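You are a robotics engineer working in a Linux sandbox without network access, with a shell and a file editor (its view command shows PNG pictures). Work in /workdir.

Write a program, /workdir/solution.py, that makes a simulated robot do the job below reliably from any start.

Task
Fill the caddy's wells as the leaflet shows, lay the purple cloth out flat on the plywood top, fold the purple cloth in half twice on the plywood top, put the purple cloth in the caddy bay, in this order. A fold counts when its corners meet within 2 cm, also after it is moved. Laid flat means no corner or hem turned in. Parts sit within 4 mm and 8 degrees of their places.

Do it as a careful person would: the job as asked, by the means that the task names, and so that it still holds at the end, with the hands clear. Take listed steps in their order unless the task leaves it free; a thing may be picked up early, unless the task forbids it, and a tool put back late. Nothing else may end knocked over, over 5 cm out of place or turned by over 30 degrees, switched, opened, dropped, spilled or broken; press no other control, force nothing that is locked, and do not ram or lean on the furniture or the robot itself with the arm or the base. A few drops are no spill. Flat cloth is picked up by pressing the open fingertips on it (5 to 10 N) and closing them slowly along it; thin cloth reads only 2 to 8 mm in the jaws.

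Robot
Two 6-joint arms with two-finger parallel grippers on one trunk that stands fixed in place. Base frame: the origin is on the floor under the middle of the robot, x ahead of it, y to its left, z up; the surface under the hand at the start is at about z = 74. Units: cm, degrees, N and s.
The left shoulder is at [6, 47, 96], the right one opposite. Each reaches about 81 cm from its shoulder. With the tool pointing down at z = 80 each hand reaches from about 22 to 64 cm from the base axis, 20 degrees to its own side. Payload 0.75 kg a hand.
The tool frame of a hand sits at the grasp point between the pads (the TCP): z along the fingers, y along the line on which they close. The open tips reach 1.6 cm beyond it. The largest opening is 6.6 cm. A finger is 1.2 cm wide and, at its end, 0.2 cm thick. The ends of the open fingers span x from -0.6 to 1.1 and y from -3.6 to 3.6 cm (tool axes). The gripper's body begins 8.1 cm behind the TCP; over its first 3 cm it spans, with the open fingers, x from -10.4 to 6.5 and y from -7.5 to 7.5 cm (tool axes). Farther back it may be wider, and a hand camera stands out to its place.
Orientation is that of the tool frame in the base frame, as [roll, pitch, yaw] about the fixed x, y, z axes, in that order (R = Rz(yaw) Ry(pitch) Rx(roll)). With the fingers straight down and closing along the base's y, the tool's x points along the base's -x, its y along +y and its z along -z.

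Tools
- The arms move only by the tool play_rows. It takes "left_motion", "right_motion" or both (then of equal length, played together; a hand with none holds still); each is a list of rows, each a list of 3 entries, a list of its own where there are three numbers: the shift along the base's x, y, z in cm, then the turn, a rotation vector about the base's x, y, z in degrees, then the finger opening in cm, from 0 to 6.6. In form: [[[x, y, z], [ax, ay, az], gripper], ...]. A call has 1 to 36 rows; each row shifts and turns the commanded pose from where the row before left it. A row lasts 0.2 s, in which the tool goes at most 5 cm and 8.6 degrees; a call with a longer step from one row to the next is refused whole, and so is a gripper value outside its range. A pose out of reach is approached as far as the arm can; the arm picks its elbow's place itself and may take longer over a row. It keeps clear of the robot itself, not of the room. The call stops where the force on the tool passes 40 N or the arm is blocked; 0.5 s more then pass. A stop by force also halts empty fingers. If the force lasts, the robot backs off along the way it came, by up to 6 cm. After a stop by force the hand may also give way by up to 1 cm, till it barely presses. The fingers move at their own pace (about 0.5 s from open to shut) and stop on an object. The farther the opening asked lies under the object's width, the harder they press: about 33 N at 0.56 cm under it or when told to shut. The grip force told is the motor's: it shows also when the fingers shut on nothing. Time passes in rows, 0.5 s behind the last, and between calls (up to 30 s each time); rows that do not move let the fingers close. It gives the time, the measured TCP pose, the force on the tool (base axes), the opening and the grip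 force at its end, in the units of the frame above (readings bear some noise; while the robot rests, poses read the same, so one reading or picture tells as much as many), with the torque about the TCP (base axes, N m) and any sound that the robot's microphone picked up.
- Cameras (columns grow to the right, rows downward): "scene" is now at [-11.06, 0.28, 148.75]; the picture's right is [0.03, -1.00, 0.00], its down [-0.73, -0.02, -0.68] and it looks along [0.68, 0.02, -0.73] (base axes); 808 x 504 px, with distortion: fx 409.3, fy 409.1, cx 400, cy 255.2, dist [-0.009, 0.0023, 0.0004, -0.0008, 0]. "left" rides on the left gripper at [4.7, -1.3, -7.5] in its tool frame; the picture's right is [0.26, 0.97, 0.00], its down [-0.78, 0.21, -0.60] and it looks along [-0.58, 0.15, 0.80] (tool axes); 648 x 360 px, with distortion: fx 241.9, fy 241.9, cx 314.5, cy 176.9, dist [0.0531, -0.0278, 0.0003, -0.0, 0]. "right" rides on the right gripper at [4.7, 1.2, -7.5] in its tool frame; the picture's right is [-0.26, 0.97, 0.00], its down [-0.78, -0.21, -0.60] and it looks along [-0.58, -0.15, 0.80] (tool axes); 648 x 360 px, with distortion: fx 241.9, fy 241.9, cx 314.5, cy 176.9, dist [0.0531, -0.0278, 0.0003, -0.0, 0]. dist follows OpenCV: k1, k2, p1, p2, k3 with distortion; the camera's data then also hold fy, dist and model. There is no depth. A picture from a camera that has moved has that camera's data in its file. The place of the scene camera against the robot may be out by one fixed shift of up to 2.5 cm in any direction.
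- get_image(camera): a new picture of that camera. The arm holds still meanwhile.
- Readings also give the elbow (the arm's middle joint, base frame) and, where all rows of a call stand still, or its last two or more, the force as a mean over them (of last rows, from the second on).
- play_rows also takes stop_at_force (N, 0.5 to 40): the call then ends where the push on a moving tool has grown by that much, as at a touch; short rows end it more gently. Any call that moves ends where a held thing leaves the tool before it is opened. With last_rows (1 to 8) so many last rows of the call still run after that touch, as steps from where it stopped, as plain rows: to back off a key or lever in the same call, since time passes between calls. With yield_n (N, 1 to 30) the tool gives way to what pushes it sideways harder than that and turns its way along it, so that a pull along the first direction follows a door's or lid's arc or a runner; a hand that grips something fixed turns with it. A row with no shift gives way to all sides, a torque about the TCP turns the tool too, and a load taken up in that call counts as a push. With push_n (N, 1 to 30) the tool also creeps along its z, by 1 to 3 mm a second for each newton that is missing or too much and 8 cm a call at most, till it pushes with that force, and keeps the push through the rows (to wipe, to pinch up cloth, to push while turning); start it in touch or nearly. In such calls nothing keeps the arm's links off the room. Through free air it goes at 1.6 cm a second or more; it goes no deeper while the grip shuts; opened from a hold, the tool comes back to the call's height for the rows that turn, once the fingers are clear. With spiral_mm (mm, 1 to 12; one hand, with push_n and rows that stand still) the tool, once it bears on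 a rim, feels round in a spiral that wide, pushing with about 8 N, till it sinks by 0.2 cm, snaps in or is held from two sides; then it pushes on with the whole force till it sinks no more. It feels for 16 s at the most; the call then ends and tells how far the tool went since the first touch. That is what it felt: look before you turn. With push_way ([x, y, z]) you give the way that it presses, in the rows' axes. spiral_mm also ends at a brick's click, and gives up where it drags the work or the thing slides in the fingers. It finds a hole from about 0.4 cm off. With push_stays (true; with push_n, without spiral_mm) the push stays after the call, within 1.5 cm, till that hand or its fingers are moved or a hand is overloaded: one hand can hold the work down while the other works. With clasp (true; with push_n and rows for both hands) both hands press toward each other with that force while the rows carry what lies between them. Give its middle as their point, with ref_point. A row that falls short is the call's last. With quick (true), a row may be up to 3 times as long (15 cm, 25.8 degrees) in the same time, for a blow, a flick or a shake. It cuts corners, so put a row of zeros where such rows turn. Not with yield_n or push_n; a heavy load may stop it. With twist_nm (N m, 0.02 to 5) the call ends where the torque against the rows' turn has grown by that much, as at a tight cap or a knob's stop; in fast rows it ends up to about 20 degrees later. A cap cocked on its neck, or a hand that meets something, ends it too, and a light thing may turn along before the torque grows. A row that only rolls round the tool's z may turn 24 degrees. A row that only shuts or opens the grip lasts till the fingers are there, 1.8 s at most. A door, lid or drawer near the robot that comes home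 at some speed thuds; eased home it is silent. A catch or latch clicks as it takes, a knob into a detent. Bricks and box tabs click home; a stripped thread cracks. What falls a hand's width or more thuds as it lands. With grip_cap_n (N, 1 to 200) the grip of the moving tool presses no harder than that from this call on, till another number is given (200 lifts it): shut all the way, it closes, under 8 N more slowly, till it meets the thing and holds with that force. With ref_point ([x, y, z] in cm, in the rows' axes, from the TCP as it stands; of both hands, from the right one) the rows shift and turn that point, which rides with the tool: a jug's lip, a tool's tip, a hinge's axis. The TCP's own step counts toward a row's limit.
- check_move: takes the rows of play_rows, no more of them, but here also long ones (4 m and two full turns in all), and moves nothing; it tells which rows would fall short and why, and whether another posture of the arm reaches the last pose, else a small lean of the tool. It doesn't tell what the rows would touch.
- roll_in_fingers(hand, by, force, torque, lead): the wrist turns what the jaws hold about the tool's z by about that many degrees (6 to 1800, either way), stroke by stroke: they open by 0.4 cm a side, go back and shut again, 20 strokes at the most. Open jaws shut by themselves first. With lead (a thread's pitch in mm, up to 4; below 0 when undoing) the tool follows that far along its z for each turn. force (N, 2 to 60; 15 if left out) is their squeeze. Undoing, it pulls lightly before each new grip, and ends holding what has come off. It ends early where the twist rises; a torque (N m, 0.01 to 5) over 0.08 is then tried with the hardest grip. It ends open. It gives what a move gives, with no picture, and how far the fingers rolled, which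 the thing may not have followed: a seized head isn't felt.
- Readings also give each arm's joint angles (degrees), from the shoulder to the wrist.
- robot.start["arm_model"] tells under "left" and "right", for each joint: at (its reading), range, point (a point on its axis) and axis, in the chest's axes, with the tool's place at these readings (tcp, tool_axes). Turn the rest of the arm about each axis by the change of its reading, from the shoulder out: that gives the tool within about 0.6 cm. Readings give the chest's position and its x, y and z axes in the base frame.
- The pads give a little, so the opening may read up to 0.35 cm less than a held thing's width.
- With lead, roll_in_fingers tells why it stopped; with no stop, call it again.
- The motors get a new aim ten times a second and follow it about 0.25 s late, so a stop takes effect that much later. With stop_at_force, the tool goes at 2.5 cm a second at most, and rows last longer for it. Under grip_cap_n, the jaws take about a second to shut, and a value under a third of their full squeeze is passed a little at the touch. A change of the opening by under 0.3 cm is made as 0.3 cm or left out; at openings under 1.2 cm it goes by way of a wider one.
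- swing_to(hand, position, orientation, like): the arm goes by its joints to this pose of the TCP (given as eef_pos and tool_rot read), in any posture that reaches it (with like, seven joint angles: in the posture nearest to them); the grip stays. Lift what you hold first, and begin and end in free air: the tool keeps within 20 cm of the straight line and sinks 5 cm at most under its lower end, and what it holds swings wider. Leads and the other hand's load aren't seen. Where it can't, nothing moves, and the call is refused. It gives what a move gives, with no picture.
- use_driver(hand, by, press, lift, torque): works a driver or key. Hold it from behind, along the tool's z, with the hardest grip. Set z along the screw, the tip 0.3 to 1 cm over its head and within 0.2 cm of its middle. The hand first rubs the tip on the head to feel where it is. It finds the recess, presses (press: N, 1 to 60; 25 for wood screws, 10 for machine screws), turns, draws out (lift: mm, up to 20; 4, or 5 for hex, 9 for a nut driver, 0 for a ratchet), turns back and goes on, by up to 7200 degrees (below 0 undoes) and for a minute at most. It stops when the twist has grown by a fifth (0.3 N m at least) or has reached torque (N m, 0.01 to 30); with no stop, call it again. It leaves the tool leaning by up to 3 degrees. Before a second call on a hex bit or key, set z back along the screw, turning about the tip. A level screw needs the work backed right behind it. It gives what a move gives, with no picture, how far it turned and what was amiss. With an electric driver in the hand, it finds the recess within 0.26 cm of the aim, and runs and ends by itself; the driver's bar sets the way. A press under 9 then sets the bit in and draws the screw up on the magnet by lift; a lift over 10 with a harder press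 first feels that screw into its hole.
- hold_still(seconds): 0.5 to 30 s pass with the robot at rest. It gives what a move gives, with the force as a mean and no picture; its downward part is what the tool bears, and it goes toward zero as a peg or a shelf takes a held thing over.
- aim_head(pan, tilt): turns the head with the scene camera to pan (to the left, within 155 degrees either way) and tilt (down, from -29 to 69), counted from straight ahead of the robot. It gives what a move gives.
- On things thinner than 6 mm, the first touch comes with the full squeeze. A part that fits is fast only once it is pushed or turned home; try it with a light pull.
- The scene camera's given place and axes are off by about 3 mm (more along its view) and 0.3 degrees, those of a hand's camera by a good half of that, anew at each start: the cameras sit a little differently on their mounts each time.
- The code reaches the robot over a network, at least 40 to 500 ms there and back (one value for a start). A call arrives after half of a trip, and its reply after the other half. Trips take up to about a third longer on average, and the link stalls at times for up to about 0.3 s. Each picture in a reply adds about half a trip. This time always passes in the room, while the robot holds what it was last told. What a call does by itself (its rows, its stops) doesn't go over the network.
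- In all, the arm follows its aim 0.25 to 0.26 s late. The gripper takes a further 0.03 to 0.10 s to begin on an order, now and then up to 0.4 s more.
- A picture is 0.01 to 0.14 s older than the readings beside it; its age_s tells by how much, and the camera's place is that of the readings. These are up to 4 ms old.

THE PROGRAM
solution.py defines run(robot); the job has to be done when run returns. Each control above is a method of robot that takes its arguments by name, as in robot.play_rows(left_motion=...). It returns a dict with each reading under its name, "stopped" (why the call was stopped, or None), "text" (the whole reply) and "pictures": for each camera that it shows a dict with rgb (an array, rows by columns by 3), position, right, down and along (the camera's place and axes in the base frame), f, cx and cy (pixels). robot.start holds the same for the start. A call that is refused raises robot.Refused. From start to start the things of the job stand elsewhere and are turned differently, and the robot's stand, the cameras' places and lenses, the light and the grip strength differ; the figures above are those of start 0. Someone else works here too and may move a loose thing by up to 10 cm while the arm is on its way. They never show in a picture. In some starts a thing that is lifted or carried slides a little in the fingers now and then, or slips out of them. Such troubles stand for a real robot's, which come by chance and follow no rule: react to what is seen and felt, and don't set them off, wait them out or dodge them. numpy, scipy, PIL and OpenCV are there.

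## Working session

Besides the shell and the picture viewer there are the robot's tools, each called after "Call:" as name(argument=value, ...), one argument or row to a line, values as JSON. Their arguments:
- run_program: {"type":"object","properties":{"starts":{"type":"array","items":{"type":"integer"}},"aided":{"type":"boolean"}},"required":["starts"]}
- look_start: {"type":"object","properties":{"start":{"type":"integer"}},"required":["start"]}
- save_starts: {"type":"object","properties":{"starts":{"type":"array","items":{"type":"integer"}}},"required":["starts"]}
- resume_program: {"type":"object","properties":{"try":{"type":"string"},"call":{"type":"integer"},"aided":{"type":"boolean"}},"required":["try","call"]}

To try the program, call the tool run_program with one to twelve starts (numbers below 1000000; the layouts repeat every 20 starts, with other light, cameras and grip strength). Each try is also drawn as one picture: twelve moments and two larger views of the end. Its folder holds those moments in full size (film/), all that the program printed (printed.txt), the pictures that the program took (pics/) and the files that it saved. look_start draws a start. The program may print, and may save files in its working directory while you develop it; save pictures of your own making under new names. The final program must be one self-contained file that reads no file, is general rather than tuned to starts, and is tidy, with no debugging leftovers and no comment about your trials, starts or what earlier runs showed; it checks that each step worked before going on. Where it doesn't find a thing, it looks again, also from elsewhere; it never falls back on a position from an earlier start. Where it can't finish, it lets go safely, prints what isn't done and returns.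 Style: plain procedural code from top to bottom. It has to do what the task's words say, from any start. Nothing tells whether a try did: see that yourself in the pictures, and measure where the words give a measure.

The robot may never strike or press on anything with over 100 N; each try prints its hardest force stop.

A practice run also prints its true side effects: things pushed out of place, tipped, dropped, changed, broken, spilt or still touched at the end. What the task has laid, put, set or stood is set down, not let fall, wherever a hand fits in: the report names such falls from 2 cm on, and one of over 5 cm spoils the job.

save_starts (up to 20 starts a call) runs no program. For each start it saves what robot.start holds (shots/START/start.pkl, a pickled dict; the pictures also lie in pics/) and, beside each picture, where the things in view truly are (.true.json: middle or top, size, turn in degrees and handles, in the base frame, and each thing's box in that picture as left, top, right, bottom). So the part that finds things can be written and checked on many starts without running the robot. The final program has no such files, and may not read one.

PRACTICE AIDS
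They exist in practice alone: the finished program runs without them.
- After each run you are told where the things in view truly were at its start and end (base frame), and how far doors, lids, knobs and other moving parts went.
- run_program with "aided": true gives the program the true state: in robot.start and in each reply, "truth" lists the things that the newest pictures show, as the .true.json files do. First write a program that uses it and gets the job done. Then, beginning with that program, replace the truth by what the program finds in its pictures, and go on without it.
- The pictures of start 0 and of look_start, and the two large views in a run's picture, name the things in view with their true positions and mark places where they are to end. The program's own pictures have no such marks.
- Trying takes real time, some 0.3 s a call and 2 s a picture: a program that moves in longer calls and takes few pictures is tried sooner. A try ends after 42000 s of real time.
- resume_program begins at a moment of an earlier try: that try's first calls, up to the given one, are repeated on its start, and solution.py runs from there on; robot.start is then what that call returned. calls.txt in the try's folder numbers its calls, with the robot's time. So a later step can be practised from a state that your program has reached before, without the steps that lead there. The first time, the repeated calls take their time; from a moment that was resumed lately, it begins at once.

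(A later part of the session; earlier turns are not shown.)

```bash
cd /workdir && cp -r src tmp/src_v11 && wc -l src/*.py && cat mk.sh && cat exp_k6.py
```

```text
   189 src/base.py
   159 src/caddy.py
    76 src/calib.py
   139 src/camera.py
   125 src/clothsee.py
    47 src/colours.py
   130 src/dev.py
   366 src/fill.py
   278 src/flatten.py
    96 src/fold.py
   103 src/grasp.py
   119 src/items.py
    73 src/main.py
   283 src/motion.py
   252 src/packet.py
   191 src/partsee.py
   152 src/room.py
   161 src/touch.py
  2939 total
#!/bin/sh
# mk.sh exp.py : dev build
cd /workdir
cat $(for m in $(cat src/ORDER); do echo src/$m.py; done) src/dev.py "$@" > solution.py && python3 -m py_compile solution.py && wc -l solution.py


DEV_LIMIT = 950


def _variant(job):
    note('LAYOUT', _layout(job))
    return dict(skip=False)
```

```bash
cd /workdir && cat src/base.py src/camera.py src/colours.py
```

```text
import functools
import math

import cv2
import numpy as np
from scipy import ndimage
from scipy.optimize import least_squares
from scipy.spatial.transform import Rotation

# ---------------------------------------------------------------- geometry

TOOL_DOWN = np.diag([-1.0, 1.0, -1.0])
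MIRROR = np.diag([1.0, -1.0, 1.0])
UP = np.array([0.0, 0.0, 1.0])


def rot_x(deg):
    c, s = math.cos(math.radians(deg)), math.sin(math.radians(deg))
    return np.array([[1, 0, 0], [0, c, -s], [0, s, c]])


def rot_y(deg):
    c, s = math.cos(math.radians(deg)), math.sin(math.radians(deg))
    return np.array([[c, 0, s], [0, 1, 0], [-s, 0, c]])


def rot_z(deg):
    c, s = math.cos(math.radians(deg)), math.sin(math.radians(deg))
    return np.array([[c, -s, 0], [s, c, 0], [0, 0, 1]])


def rot_vec(deg):
    """Rotation matrix of a rotation vector given in degrees."""
    return cv2.Rodrigues(np.radians(np.asarray(deg, float)))[0]


def vec_rot(matrix):
    """Rotation vector, in degrees, of a rotation matrix."""
    return Rotation.from_matrix(matrix).as_rotvec(degrees=True)


def tool_rot(azimuth, tilt=0.0):
    """Tool orientation: fingers down, leaning by tilt toward azimuth, closing across it."""
    return rot_z(azimuth) @ rot_y(-tilt) @ TOOL_DOWN


def wrap(deg, period=360.0):
    return (deg + period / 2) % period - period / 2


def heading(vector):
    return math.degrees(math.atan2(vector[1], vector[0]))


def direction(deg):
    return np.array([math.cos(math.radians(deg)), math.sin(math.radians(deg))])


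def unit(vector):
    vector = np.asarray(vector, float)
    return vector / max(np.linalg.norm(vector), 1e-9)


def at_height(xy, z):
    return np.array([xy[0], xy[1], z], float)


def turned(points, deg):
    return np.asarray(points, float) @ rot_z(deg)[:2, :2].T


def box_corners(middle, yaw, size):
    return middle + turned(np.array([[1, 1], [-1, 1], [-1, -1], [1, -1]]) * np.asarray(size) / 2, yaw)


def lattice(*ranges):
    """All combinations of the given coordinates, one point to a row."""
    return np.stack(np.meshgrid(*ranges, indexing="ij"), -1).reshape(-1, len(ranges)).astype(float)


def box_distance(points, low, high):
    """Signed distance from points to the box between two corners."""
    gaps = np.maximum(np.subtract(low, points), np.subtract(points, high))
    return np.linalg.norm(np.maximum(gaps, 0), axis=-1) + np.minimum(gaps.max(-1), 0)


# -------------------------------------------------------------- kinematics

SHOULDER = {"left": np.array([6.0, 47.0, 96.0]), "right": np.array([6.0, -47.0, 96.0])}
UPPER_ARM, FOREARM, HAND_LENGTH, ELBOW_OFFSET = 30.594, 30.0, 20.0, 11.31
JOINT_LOW = np.array([-100.0, -70.0, 33.0, -115.0, 14.0, -168.0])
JOINT_HIGH = np.array([100.0, 66.0, 165.0, 115.0, 120.0, 168.0])
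TOOL_IN_WRIST = np.array([[0.0, 0.0, 1.0], [0.0, 1.0, 0.0], [-1.0, 0.0, 0.0]])


def arm_points(hand, q):
    """Elbow, wrist, TCP and tool orientation for the six joint angles."""
    waist = rot_z(q[0])
    elbow = waist @ rot_y(q[1] + ELBOW_OFFSET)[:, 2] * UPPER_ARM
    forearm = waist @ rot_y(q[1] + q[2] - 90)
    wrist = elbow + forearm[:, 0] * FOREARM
    rot = forearm @ rot_x(q[3]) @ rot_y(q[4]) @ rot_x(q[5]) @ TOOL_IN_WRIST
    points = np.array([elbow, wrist, wrist + rot[:, 2] * HAND_LENGTH])
    if hand == "left":
        points, rot = points @ MIRROR, MIRROR @ rot @ MIRROR
    return points + SHOULDER[hand], rot


def forward(hand, q):
    points, rot = arm_points(hand, q)
    return points[2], rot


def inverse(hand, pos, rot):
    """Joint angles of the elbow-up, wrist-bent-down posture; out of reach, the arm comes out straight."""
    wrist = pos - rot[:, 2] * HAND_LENGTH - SHOULDER[hand]
    if hand == "left":
        wrist, rot = MIRROR @ wrist, MIRROR @ rot @ MIRROR
    reach = math.sqrt(wrist @ wrist)
    waist = heading(wrist)
    rise = math.degrees(math.asin(wrist[2] / reach))
    reach = min(max(reach, 2.0), UPPER_ARM + FOREARM - 1e-6)
    at_shoulder = math.degrees(math.acos((UPPER_ARM ** 2 + reach ** 2 - FOREARM ** 2) / (2 * UPPER_ARM * reach)))
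    at_wrist = math.degrees(math.acos((FOREARM ** 2 + reach ** 2 - UPPER_ARM ** 2) / (2 * FOREARM * reach)))
    shoulder = 90 - rise - at_shoulder - ELBOW_OFFSET
    dip = at_wrist - rise
    m = (rot_z(waist) @ rot_y(dip)).T @ rot @ TOOL_IN_WRIST.T
    return np.array([waist, shoulder, dip + 90 - shoulder,
                     math.degrees(math.atan2(m[1, 0], -m[2, 0])),
                     math.degrees(math.acos(min(1.0, max(-1.0, m[0, 0])))),
                     math.degrees(math.atan2(m[0, 1], m[0, 2]))])


def reading(reply, hand):
    """TCP position and orientation as the motors read them."""
    rot = Rotation.from_euler("xyz", reply[hand + "_tool_rot"], degrees=True).as_matrix()
    return np.array(reply[hand + "_eef_pos"], float), rot


def joint_margin(q):
    """Degrees left to the nearest bound of the joints' comfortable range."""
    return float(min(np.min(q - JOINT_LOW), np.min(JOINT_HIGH - q)))


# An arm's errors: six joint zeros, shift and lean of its foot, three link lengths, shift and turn of its camera.
ERROR_SPREAD = np.array([0.9, 0.5, 0.5, 2.5, 2.5, 2.5, 1.5, 1.5, 0.5, 0.35, 0.35,
                         0.15, 0.15, 0.12, 0.1, 0.1, 0.1, 0.15, 0.15, 0.15])


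def true_pose(hand, errors, q):
    """Where the tool truly is when the motors read the joint angles q."""
    (elbow, wrist, tcp), rot = arm_points(hand, q + errors[:6])
    foot = SHOULDER[hand]
    tcp = tcp + errors[11] * (elbow - foot) / UPPER_ARM + errors[12] * (wrist - elbow) / FOREARM + errors[13] * rot[:, 2]
    lean = rot_x(errors[9]) @ rot_y(errors[10])
    return foot + lean @ (tcp - foot) + errors[6:9], lean @ rot


def joints_for(hand, errors, pos, rot):
    """The joint readings at which the tool truly has this pose."""
    lean = rot_x(errors[9]) @ rot_y(errors[10])
    rot = lean.T @ rot
    pos = SHOULDER[hand] + lean.T @ (pos - errors[6:9] - SHOULDER[hand]) - errors[13] * rot[:, 2]
    (elbow, wrist, _), _ = arm_points(hand, inverse(hand, pos, rot))
    pos = pos - errors[11] * (elbow - SHOULDER[hand]) / UPPER_ARM - errors[12] * (wrist - elbow) / FOREARM
    return inverse(hand, pos, rot) - errors[:6]


def true_camera(hand, errors, q, mount):
    """True place and axes of the hand's camera."""
    pos, rot = true_pose(hand, errors, q)
    return pos + rot @ (mount[0] + errors[14:17]), mount[1] @ (rot @ rot_vec(errors[17:20])).T


def fit_errors(hand, errors, mount, sightings):
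    """The arm's errors that best explain where its camera was found to be."""
    def misses(values):
        parts = [values / ERROR_SPREAD]
        for q, pos, axes, weight in sightings:
            cam_pos, cam_axes = true_camera(hand, values, q, mount)
            turn = np.degrees(cv2.Rodrigues(cam_axes.T @ axes)[0].ravel())
            parts.append(weight @ np.r_[cam_pos - pos, turn])
        return np.concatenate(parts)

    for _ in range(3):
        now = misses(errors)
        slopes = np.stack([(misses(errors + 1e-4 * e) - now) / 1e-4 for e in np.eye(len(errors))], 1)
        errors = errors - np.linalg.lstsq(slopes, now, rcond=None)[0]
    return errors, np.linalg.norm(misses(errors)[len(errors):].reshape(-1, 6), axis=1)


# ----------------------------------------------------------------- cameras

def camera_of(picture):
    """The picture with its camera's place and axes as arrays."""
    axes = np.array([picture["right"], picture["down"], picture["along"]], float)
    u, _, vt = np.linalg.svd(axes)
    return {"rgb": picture["rgb"], "pos": np.array(picture["position"], float), "axes": u @ vt,
            "f": np.array([picture["f"], picture.get("fy", picture["f"])], float),
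            "centre": np.array([picture["cx"], picture["cy"]], float),
            "dist": np.array(picture.get("dist", np.zeros(5)), float)}


def distort(cam, x, y):
    k1, k2, p1, p2, k3 = cam["dist"]
    r2 = np.minimum(x * x + y * y, 2.6)
    gain = 1 + r2 * (k1 + r2 * (k2 + r2 * k3))
    return (x * gain + 2 * p1 * x * y + p2 * (r2 + 2 * x * x),
            y * gain + p1 * (r2 + 2 * y * y) + 2 * p2 * x * y)


def project(cam, points):
    local = (np.asarray(points, float) - cam["pos"]) @ cam["axes"].T
    depth = np.maximum(local[..., 2], 0.3)
    return np.stack(distort(cam, local[..., 0] / depth, local[..., 1] / depth), -1) * cam["f"] + cam["centre"]


def rays(cam, pixels):
    seen = (np.asarray(pixels, float) - cam["centre"]) / cam["f"]
    x, y = seen[..., 0], seen[..., 1]
    for _ in range(8):
        dx, dy = distort(cam, x, y)
        x, y = x + seen[..., 0] - dx, y + seen[..., 1] - dy
    return np.stack([x, y, np.ones_like(x)], -1) @ cam["axes"]


def on_plane(cam, pixels, z):
    """Where the pixels' rays meet the level plane at height z."""
    way = rays(cam, pixels)
    return cam["pos"] + way * ((z - cam["pos"][2]) / np.minimum(way[..., 2], -1e-3))[..., None]


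def sample(image, pixels):
    pixels = np.asarray(pixels, np.float32)
    flat = pixels.reshape(-1, 2)
    padded = np.zeros((-(-len(flat) // 1024) * 1024, 2), np.float32)
    padded[:len(flat)] = flat
    values = cv2.remap(image, padded.reshape(-1, 1024, 2), None, cv2.INTER_LINEAR, borderMode=cv2.BORDER_REPLICATE)
    return values.reshape((-1,) + image.shape[2:])[:len(flat)].reshape(pixels.shape[:-1] + image.shape[2:])


def in_picture(cam, pixels, margin=2):
    rows, cols = cam["rgb"].shape[:2]
    u, v = pixels[..., 0], pixels[..., 1]
    return (u >= margin) & (u <= cols - 1 - margin) & (v >= margin) & (v <= rows - 1 - margin)


def moved(cam, change):
    """The camera shifted (cm) and turned about its own place (degrees)."""
    return dict(cam, pos=cam["pos"] + change[:3], axes=cam["axes"] @ rot_vec(change[3:]).T)


FINGER_SHAPES = ([(0.0, -0.2, 1.75), (1.3, -0.2, 1.75), (0.0, 0.3, 1.75), (1.3, 0.3, 1.75), (2.5, 0.2, -4.0),
                  (2.5, 2.2, -4.0), (-0.5, -0.1, -4.0), (-0.5, 2.2, -4.0)],
                 [(2.5, 0.2, -3.9), (2.5, 2.6, -3.9), (-0.5, -0.1, -3.9), (-0.5, 2.6, -3.9), (3.1, 0.2, -4.9),
                  (3.1, 2.8, -4.9), (2.9, 0.2, -6.3), (2.9, 2.8, -6.3), (-1.5, -0.1, -7.5), (-1.5, 2.8, -7.5)])


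def blot(mask, cam, corners, grow=0):
    """Mark in mask what the convex body with these corners covers."""
    corners = np.asarray(corners, float)
    depth = (corners - cam["pos"]) @ cam["axes"][2]
    if depth.max() < 0.3:
        return
    hull = cv2.convexHull(np.clip(project(cam, corners), -3000, 3000).round().astype(np.int32))
    cv2.fillConvexPoly(mask, hull, 1)
    if grow:
        cv2.polylines(mask, [hull], True, 1, 2 * grow)


def finger_mask(cam, pos, rot, opening):
    mask = np.zeros(cam["rgb"].shape[:2], np.uint8)
    for side in (-1, 1):
        for shape in FINGER_SHAPES:
            corners = (np.array(shape) + [0, opening / 2, 0]) * [1, side, 1]
            blot(mask, cam, pos + corners @ rot.T, 3)
    return mask


def visible(cam, pixels):
    """Which pixels lie in the picture and are not hidden."""
    seen = in_picture(cam, pixels, 3)
    if "hidden" in cam:
        u, v = np.where(seen[..., None], pixels, 0).round().astype(int).T
        seen &= cam["hidden"][v, u].T == 0
    return seen


def edge_pixels(cam, edges):
    """Pixels of model edge points, and their normals in the picture."""
    pixels = project(cam, edges[:, :3])
    along = project(cam, edges[:, :3] + 0.02 * edges[:, 3:6]) - pixels
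    normal = np.stack([along[:, 1], -along[:, 0]], 1) / np.maximum(np.linalg.norm(along, axis=1), 1e-9)[:, None]
    outward = project(cam, edges[:, :3] + 0.02 * edges[:, 6:9]) - pixels
    return pixels, normal * np.sign(np.sum(normal * outward, 1))[:, None]


def profiles(image, pixels, normals, reach):
    """The image's values across each edge point, in half-pixel steps, averaged a little along the edge."""
    steps = np.arange(-reach - 1, reach + 1.01, 0.5)
    line = pixels[:, None] + normals[:, None] * steps[:, None]
    side = normals[:, None, ::-1] * [1, -1]
    return steps[2:-2], sum(sample(image, line + k * side) for k in (-1, 0, 1)) / 3


def best_peak(steps, strength):
    """Place and height of the strongest inner peak of each row, nearer peaks preferred."""
    inner = strength[:, 1:-1]
    peaks = np.where((inner >= strength[:, :-2]) & (inner >= strength[:, 2:]), inner, 0)
    best = np.argmax(peaks * (1 - 0.5 * (steps[1:-1] / steps[-1]) ** 2), 1)
    rows = np.arange(len(best))
    before, top, after = strength[rows, best], strength[rows, best + 1], strength[rows, best + 2]
    fine = np.clip(0.5 * (after - before) / np.maximum(2 * top - before - after, 1e-6), -0.5, 0.5)
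    return steps[best + 1] + 0.5 * fine, peaks[rows, best]


def solve_edges(pixels_of, values, goal, normals, weights, information, middle, scale):
    """Robust Gauss-Newton: bring the model's pixels onto the found edges, under a Gaussian prior."""
    for _ in range(3):
        now = pixels_of(values)
        miss = np.sum((goal - now) * normals, 1)
        slopes = np.stack([np.sum((pixels_of(values + 1e-3 * e) - now) * normals, 1) / 1e-3
                           for e in np.eye(len(values))], 1)
        trust = weights / (1 + (miss / scale) ** 2) ** 2
        gained = slopes.T @ (slopes * trust[:, None])
        values = values + np.linalg.solve(gained + information,
                                          slopes.T @ (trust * miss) + information @ (middle - values))
    return values, gained, miss


# ----------------------------------------------------------------- colours

# Tints are red and blue against green, as logarithms, counted from grey; a hue is the tint's direction.
WOOD_TINT = np.array([0.17, -0.30], np.float32)
WOOD, DARK, GREY, PALE, UNSEEN, PURPLE = range(6)
HUES = {"blue": (100, 157, 0.3), "teal": (157, 199, 0.3), "green": (199, 255, 0.3),
        "tin": (255, 292, 0.6), "orange": (292, 327, 0.6), "red": (327, 380, 0.5)}
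COLOUR = {name: PURPLE + 1 + k for k, name in enumerate(HUES)}


def tints(cam, neutral):
    rgb = cv2.GaussianBlur(cam["rgb"].astype(np.float32), (0, 0), 0.7) + 4
    return np.log(rgb[..., [0, 2]] / rgb[..., 1:2]) - neutral


def grey_of(cam):
    return cv2.GaussianBlur(cam["rgb"].astype(np.float32).mean(2), (0, 0), 0.6)


def light_of(cam, points):
    """The camera's colour cast and the top's brightness, read from the wood at these points; None if too few show it."""
    pixels = project(cam, points)
    pixels = pixels[visible(cam, pixels) & ((points - cam["pos"]) @ cam["axes"][2] > 3)]
    if len(pixels) < 60:
        return None
    values, levels = sample(tints(cam, WOOD_TINT), pixels), sample(grey_of(cam), pixels)
    near = (np.linalg.norm(values, axis=1) < 0.28) & (levels > 0.6 * np.percentile(levels, 80))
    return (np.median(values[near], 0), float(np.median(levels[near]))) if near.sum() >= 40 else None


def colour_classes(cam):
    """Each pixel as wood, dark, grey, pale, purple, or the colour of one of the parts."""
    cast, level = cam["light"]
    tint, brightness = tints(cam, cast), grey_of(cam) / level
    hue = np.degrees(np.arctan2(tint[..., 1], tint[..., 0]))
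    strength = np.linalg.norm(tint, axis=2)
    classes = np.where(tint @ WOOD_TINT > 0.55 * WOOD_TINT @ WOOD_TINT, WOOD, PALE).astype(np.uint8)
    classes[(brightness < 0.85) & (classes == PALE)] = GREY
    classes[(brightness < 0.25) | ((brightness < 0.42) & (classes == GREY))] = DARK
    classes[(hue > 20) & (hue < 100) & (strength > 0.3) & (brightness > 0.15)] = PURPLE
    for name, (first, last, least) in HUES.items():
        classes[((hue - first) % 360 < last - first) & (strength > least) & (brightness > 0.12)] = COLOUR[name]
    if "hidden" in cam:
        classes[cam["hidden"] > 0] = UNSEEN
    return classes
```

```bash
cd /workdir && cat src/clothsee.py src/touch.py
```

```text
# -------------------------------------------------------- seeing the cloth

CLOTH_SIDE = 30.0


def neutral_of(cam):
    """The camera's colour cast, read from the grey things in the picture."""
    values = tints(cam, 0)[::3, ::3].reshape(-1, 2)
    neutral = np.zeros(2)
    for width in (0.2, 0.12, 0.08):
        near = values[np.linalg.norm(values - neutral, axis=1) < width]
        if len(near) > 100:
            neutral = np.median(near, 0)
    return neutral.astype(np.float32)


def purple_mask(cam):
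    """The pixels of the largest purple thing in the picture."""
    red, blue = np.moveaxis(tints(cam, neutral_of(cam)), 2, 0)
    loose = cv2.morphologyEx(((blue > 0.08) & (red > 0.03)).astype(np.uint8), cv2.MORPH_OPEN, np.ones((2, 2), np.uint8))
    loose = np.roll(loose, (-1, -1), (0, 1)) | loose
    loose &= ((blue > 0.08) & (red > 0.03))
    count, labels = cv2.connectedComponents(cv2.morphologyEx(loose, cv2.MORPH_CLOSE, np.ones((3, 3), np.uint8)))
    sure = np.bincount(labels[(blue > 0.3) & (red > 0.14) & (red < blue + 0.15)], minlength=count)
    sure[0] = 0
    return ndimage.binary_fill_holes((sure > max(40, 0.15 * sure.max()))[labels]).astype(np.uint8)


def outline_of(cam, z):
    """The cloth's outline on the level plane z: points 0.25 cm apart, anticlockwise; None if it isn't in view."""
    smooth = cv2.GaussianBlur(cv2.resize(purple_mask(cam) * 255, None, fx=3, fy=3, interpolation=cv2.INTER_LINEAR), (0, 0), 1.2)
    contours, _ = cv2.findContours((smooth > 110).astype(np.uint8), cv2.RETR_EXTERNAL, cv2.CHAIN_APPROX_NONE)
    if not contours:
        return None
    points = on_plane(cam, (max(contours, key=cv2.contourArea)[:, 0] - 1) / 3, z)[:, :2]
    if cv2.contourArea(points.astype(np.float32), True) < 0:
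        points = points[::-1]
    points = ndimage.gaussian_filter1d(points, 1.5, axis=0, mode="wrap")
    along = np.r_[0, np.cumsum(np.linalg.norm(np.roll(points, -1, 0) - points, axis=1))]
    steps = np.arange(0, along[-1], 0.25)
    return np.stack([np.interp(steps, along[:-1], points[:, k], period=along[-1]) for k in (0, 1)], 1)


def area_of(outline):
    return cv2.contourArea(outline.astype(np.float32))


def middle_of(outline):
    moments = cv2.moments(outline.astype(np.float32))
    return np.array([moments["m10"], moments["m01"]]) / max(moments["m00"], 1e-6)


def tips_of(outline, arm=3.5, bluntest=142):
    """The outline's outward corners: place, opening angle and the direction into the cloth."""
    span = int(arm / 0.25)
    ahead, behind = np.roll(outline, -span, 0) - outline, np.roll(outline, span, 0) - outline
    angle = np.degrees(np.arctan2(ahead[:, 0] * behind[:, 1] - ahead[:, 1] * behind[:, 0], np.sum(ahead * behind, 1))) % 360
    found = np.flatnonzero((angle == ndimage.minimum_filter1d(angle, span + 1, mode="wrap")) & (angle < bluntest))
    return [{"xy": outline[k], "angle": float(angle[k]), "inward": heading(ahead[k]) + angle[k] / 2, "index": int(k)}
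            for k in found]


def squares_for(outline, seen):
    """Where the cloth would lie with its flaps opened, as middles and yaws: the likeliest first, then those nearly as likely."""
    tangent = np.roll(outline, -4, 0) - np.roll(outline, 4, 0)
    tangent /= np.maximum(np.linalg.norm(tangent, axis=1, keepdims=True), 1e-6)
    half, found = CLOTH_SIDE / 2, []
    for yaw in np.arange(-45, 45, 1.0):
        points, along = turned(outline, -yaw), np.abs(turned(tangent, -yaw))
        choices = []
        for values, slant in zip(points.T, along.T):
            shifts = np.array([values.min() + half, values.max() - half])[:, None] + np.outer([1, -1], np.arange(-0.2, 1.5, 0.1))
            beyond = np.abs(values - shifts[..., None]) - half
            on_hems = 0.25 * np.sum(np.exp(-(beyond / 0.7) ** 2) * (slant < 0.3) * seen - np.clip(beyond - 0.8, 0, 3), -1)
            choices.append([(merits.max(), tried[np.argmax(merits)]) for merits, tried in zip(on_hems, shifts)])
        found += [(a + b, yaw, x, y) for a, x in choices[0] for b, y in choices[1]]
    found.sort(reverse=True)
    return [(turned([x, y], yaw), yaw) for score, yaw, x, y in found
            if score > found[0][0] - 5 and not 0 < abs(wrap(yaw - found[0][1], 90)) < 5]


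def normals_of(outline, span=12):
    ahead = np.roll(outline, -span, 0) - np.roll(outline, span, 0)
    return turned(ahead / np.maximum(np.linalg.norm(ahead, axis=1, keepdims=True), 1e-6), -90)


def lacks_of(outline, middle, yaw):
    """How far each point of the outline has to move outward to get to this square's hems."""
    points, normals = turned(outline - middle, -yaw), turned(normals_of(outline), -yaw)
    return np.maximum(np.min((CLOTH_SIDE / 2 - np.sign(normals) * points) / np.maximum(np.abs(normals), 1e-3), 1), 0)


def depths_in(outline, points):
    contour = outline.astype(np.float32)
    return np.array([cv2.pointPolygonTest(contour, (float(x), float(y)), True) for x, y in points])


def look_at_cloth(job):
    """The cloth's outline as the head sees it with the hands out of the way; None if it isn't found."""
    rot = tool_rot(np.clip(heading(-aimed_pose(job, "left")[1][:, 0]), -60, 60))
    cross_to(job, "left", (PARK["left"] + [4, 0, -2], rot), rest=2)
    resync(job, ["left"])
    cam = scene_look(job)
    return outline_of(cam, job["table"] + 0.2)


def close_outline(job, hand, target, distance, rot):
    """The cloth's outline in the hand's camera, which looks at target; which of its points are true edges; and the picture."""
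    poses = [viewing_pose(job, hand, at_height(target, job["table"]), distance, tool_rot(heading(-rot[:, 0]), tilt))
             for tilt in sorted(range(-30, 41, 5), key=abs)]
    cross_to(job, hand, max(poses, key=lambda pose: min(joint_margin(joints_at(job, hand, *pose)), 2)), FULL_OPEN, rest=2)
    resync(job, [hand])
    return outline_in_hand(job, hand)


def outline_in_hand(job, hand):
    cam = hand_look(job, hand)
    outline = outline_of(cam, job["table"] + 0.2)
    if outline is None:
        return np.zeros((0, 2)), np.zeros(0, bool), cam
    cam["hidden"] = cv2.dilate(cam["hidden"], np.ones((7, 7), np.uint8))
    seen = visible(cam, project(cam, np.c_[outline, np.full(len(outline), job["table"] + 0.2)]))
    return outline, ndimage.minimum_filter1d(seen, 5, mode="wrap"), cam


# ------------------------------------------------------ touching the cloth

THINNEST_HOLD, NEAREST_X, SHOVE_OPENING = 0.08, 27.0, 4.0
DOWNWARD = [0, 0, -1]


def fingertips(job, hand):
    pos, rot = tool_pose(job, hand)
    return pos + rot @ TIP


def holds_cloth(job, hands):
    return all(job[hand]["opening"] > THINNEST_HOLD for hand in hands)


def tip_pose(job, xy, height, rot):
    """The pose with the fingertips' lower edge at this height over the top."""
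    return at_height(xy, job["table"] + height + 0.5 * abs(rot[2, 0])) - rot @ TIP, rot


def reaching_pose(job, hand, xy, height, rot):
    """The same, with the tool leaning to or from the shoulder as far as the arm's reach demands."""
    axis = np.cross(at_height(unit(xy - SHOULDER[hand][:2]), 0), UP)
    best = (-np.inf,)
    for lean in sorted(range(-30, 88, 3), key=abs):
        pose = tip_pose(job, xy, height, rot_vec(axis * lean) @ rot)
        best = max(best, (joint_margin(joints_at(job, hand, *pose)), pose), key=lambda choice: choice[0])
        if best[0] > 1:
            break
    return best[1]


def awkwardness(job, hand, pose, opening):
    """Grows as a pose on the top gets near the joints' bounds, or the hand near anything but the cloth."""
    q = joints_at(job, hand, *pose)
    if joint_margin(q) < -2:
        return 200 - joint_margin(q)
    points = pose[0] + hand_points(opening) @ pose[1].T
    body = points[-len(BODY_POINTS):]
    room = min(clearance(job, points).min(), caddy_distance(job, points).min(),
               np.maximum(body[:, 2] - job["table"], -inside_top(job, body)).min() - 1)
    return (0.03 * abs(q[5]) + 15 * max(0, 0.5 - joint_margin(q)) + 60 * max(0, 0.8 - room)
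            + 4 * max(0, PLATFORM[1][0] - points[:, 0].min()))


def pinch_rot(job, hand, xy, azimuth, swings=(0,)):
    """The cost and the orientation of the best pinch at xy; it raises a ridge along azimuth, or one of the swings from it."""
    best = (np.inf,)
    for cost, swing, tilt in sorted((0.6 * abs(wrap(swing, 180)) + 0.5 * abs(tilt), swing, tilt)
                                    for swing in swings for tilt in range(-32, 41, 4)):
        if cost < best[0]:
            rot = tool_rot(azimuth + swing, tilt)
            best = min(best, (cost + awkwardness(job, hand, tip_pose(job, xy, 0, rot), FULL_OPEN), rot), key=lambda choice: choice[0])
    return best


def touch_down(job, poses, opening, tolerance):
    """Lower the open fingertips to just over these poses, again and again until they are true along their line of closing."""
    move_together(job, {hand: [raised(backed(pose, 2), 3)] for hand, pose in poses.items()}, dict.fromkeys(poses, opening), rest=1)
    aims = dict(poses)
    for _ in range(4):
        move_together(job, {hand: [raised(pose, 2), raised(pose, 0.6)] for hand, pose in aims.items()}, step=1.5, rest=2)
        misses = {hand: tool_pose(job, hand)[0] - pose[0] for hand, pose in poses.items()}
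        note("touch", [miss.round(2).tolist() for miss in misses.values()])
        if all(abs(misses[hand] @ pose[1][:, 1]) < tolerance and np.linalg.norm(misses[hand][:2]) < 4 * tolerance for hand, pose in poses.items()):
            break
        aims = {hand: (pos - 0.8 * misses[hand] * [1, 1, 0], rot) for hand, (pos, rot) in aims.items()}


def stroke(job, hands, force, goal, drift=(0, 0)):
    """Press the fingertips on the cloth and open or close them slowly along it, while the hand goes on by drift."""
    opening = job[hands[0]]["grip"]
    grips = np.linspace(opening, goal, 2 + int(abs(opening - goal)))[1:]
    rows = [(at_height(drift, 0) / len(grips), np.zeros(3), grip) for grip in grips]
    play_together(job, dict.fromkeys(hands, still_rows(opening, 1 + force // 2) + rows + still_rows(goal, 1)),
                  push_n=force, push_way=DOWNWARD, grip_cap_n=200)


def lift_off(job, poses):
    """A press leaves the hands told to be deeper than they are: raise them to these poses till that has run out."""
    for _ in range(4):
        move_together(job, {hand: [pose] for hand, pose in poses.items()}, step=2.5, rest=2)
        low = max(pose[0][2] - tool_pose(job, hand)[0][2] for hand, pose in poses.items())
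        note("lifted", [(tool_pose(job, hand)[0] - pose[0]).round(1).tolist() for hand, pose in poses.items()])
        resync(job, poses)
        if low < 0.7:
            break


def gather(job, hands, force):
    """Pinch up the cloth between the open fingertips. Gives whether they hold it."""
    stroke(job, hands, force, 0.0)
    if any(job[hand]["opening"] > 1.5 for hand in hands):
        play_together(job, dict.fromkeys(hands, still_rows(0, 2)))
    note("gathered", [(fingertips(job, h).round(2).tolist(), job[h]["opening"], job[h]["force"].tolist()) for h in hands])
    return holds_cloth(job, hands)


def carry(job, paths, **options):
    """Move hands that hold the cloth, going on where only a part of it has slid out. Gives whether they still hold it."""
    for _ in range(4):
        if not move_together(job, paths, **options) or not holds_cloth(job, paths):
            break
        hand = next(iter(paths))
        places = np.array([pos for pos, _ in paths[hand]])
        far = np.linalg.norm(places - tool_pose(job, hand)[0], axis=1)
        near = int(np.argmin(far))
        passed = near + 1 < len(far) and far[near + 1] < np.linalg.norm(places[near + 1] - places[near])
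        paths = {hand: path[near + passed:] for hand, path in paths.items()}
    note("carried", [(fingertips(job, h).round(1).tolist(), job[h]["opening"]) for h in paths])
    return holds_cloth(job, paths)


def let_go(job, hands, way, opening):
    """Open the fingers a little and draw them off the cloth, upward and along way."""
    play_together(job, {hand: still_rows(opening, 2) for hand in hands})
    poses = {hand: aimed_pose(job, hand) for hand in hands}
    paths = {hand: [reaching_pose(job, hand, (pos + rot @ TIP)[:2] + way * far, (pos + rot @ TIP)[2] - job["table"] + high, rot)
                    for far, high in ((0.5, 2.2), (1.5, 5), (1.5, 10))] for hand, (pos, rot) in poses.items()}
    if move_together(job, paths, step=2.5):
        move_together(job, {hand: path[-1:] for hand, path in paths.items()}, step=2.5)


def slide(job, start, end, hand="left", height=0.1):
    """Press a hand's shut fingers on the cloth at start, where it is this high, and draw it along to end."""
    places = np.linspace(start, end, 4)
    paths = [[reaching_pose(job, hand, xy, height, tool_rot(azimuth)) for xy in places] for azimuth in range(-120, 121, 30)]
    path = min(paths, key=lambda poses: sum(awkwardness(job, hand, pose, 0) for pose in poses))
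    cross_to(job, hand, reaching_pose(job, hand, start, height + 7, path[0][1]), 0)
    move(job, hand, [raised(path[0], 2.5), path[0]], step=2.5)
    move(job, hand, [path[0]] * 2 + path, step=2.8, rest=1, push_n=6, push_way=DOWNWARD)
    note("slid", fingertips(job, hand) - at_height(end, job["table"]))
    pos, rot = aimed_pose(job, hand)
    move(job, hand, [reaching_pose(job, hand, (pos + rot @ TIP)[:2], height + higher, rot) for higher in (3, 9)])


def shove(job, start, yaw, swing, end, back=0.0):
    """Press the left hand's open fingertips on the cloth at start, turn it by swing and push it to end, and then back by so much."""
    azimuths = [yaw + 90 + flip + np.linspace(0, swing, 2 + int(abs(swing) / 40)) for flip in (0, -180)]
    paths = [[tip_pose(job, start, 0.3, tool_rot(azimuth)) for azimuth in turn] + [tip_pose(job, end, 0.3, tool_rot(turn[-1]))]
             for turn in azimuths]
    path = min(paths, key=lambda poses: sum(awkwardness(job, "left", pose, SHOVE_OPENING) for pose in poses))
    pressing = {"step": 2.2, "turn": 8.3, "rest": 2, "push_n": 12, "push_way": DOWNWARD}
    cross_to(job, "left", raised(path[0], 6), SHOVE_OPENING)
    move(job, "left", [raised(path[0], 2.5), path[0]], step=2.5, rest=1)
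    goal = fingertips(job, "left")[:2] + end - start
    move(job, "left", [path[0]] * 3 + path, **pressing)
    short = at_height(goal - fingertips(job, "left")[:2], 0)
    if abs(short[1]) > 0.2:
        pos, rot = aimed_pose(job, "left")
        move(job, "left", [(pos + short, rot)], **pressing)
    note("shoved", short, goal - fingertips(job, "left")[:2], vec_rot(tool_pose(job, "left")[1] @ path[-1][1].T))
    if back:
        _flaps(job, "over", ["left"], 0, True)  # DEV
        pos, rot = aimed_pose(job, "left")
        move(job, "left", [(pos - [0, back, 0], rot)], **pressing)
    pose = aimed_pose(job, "left")
    move(job, "left", [raised(pose, 3), raised(pose, 9)], rest=2)
    resync(job, ["left"])
```

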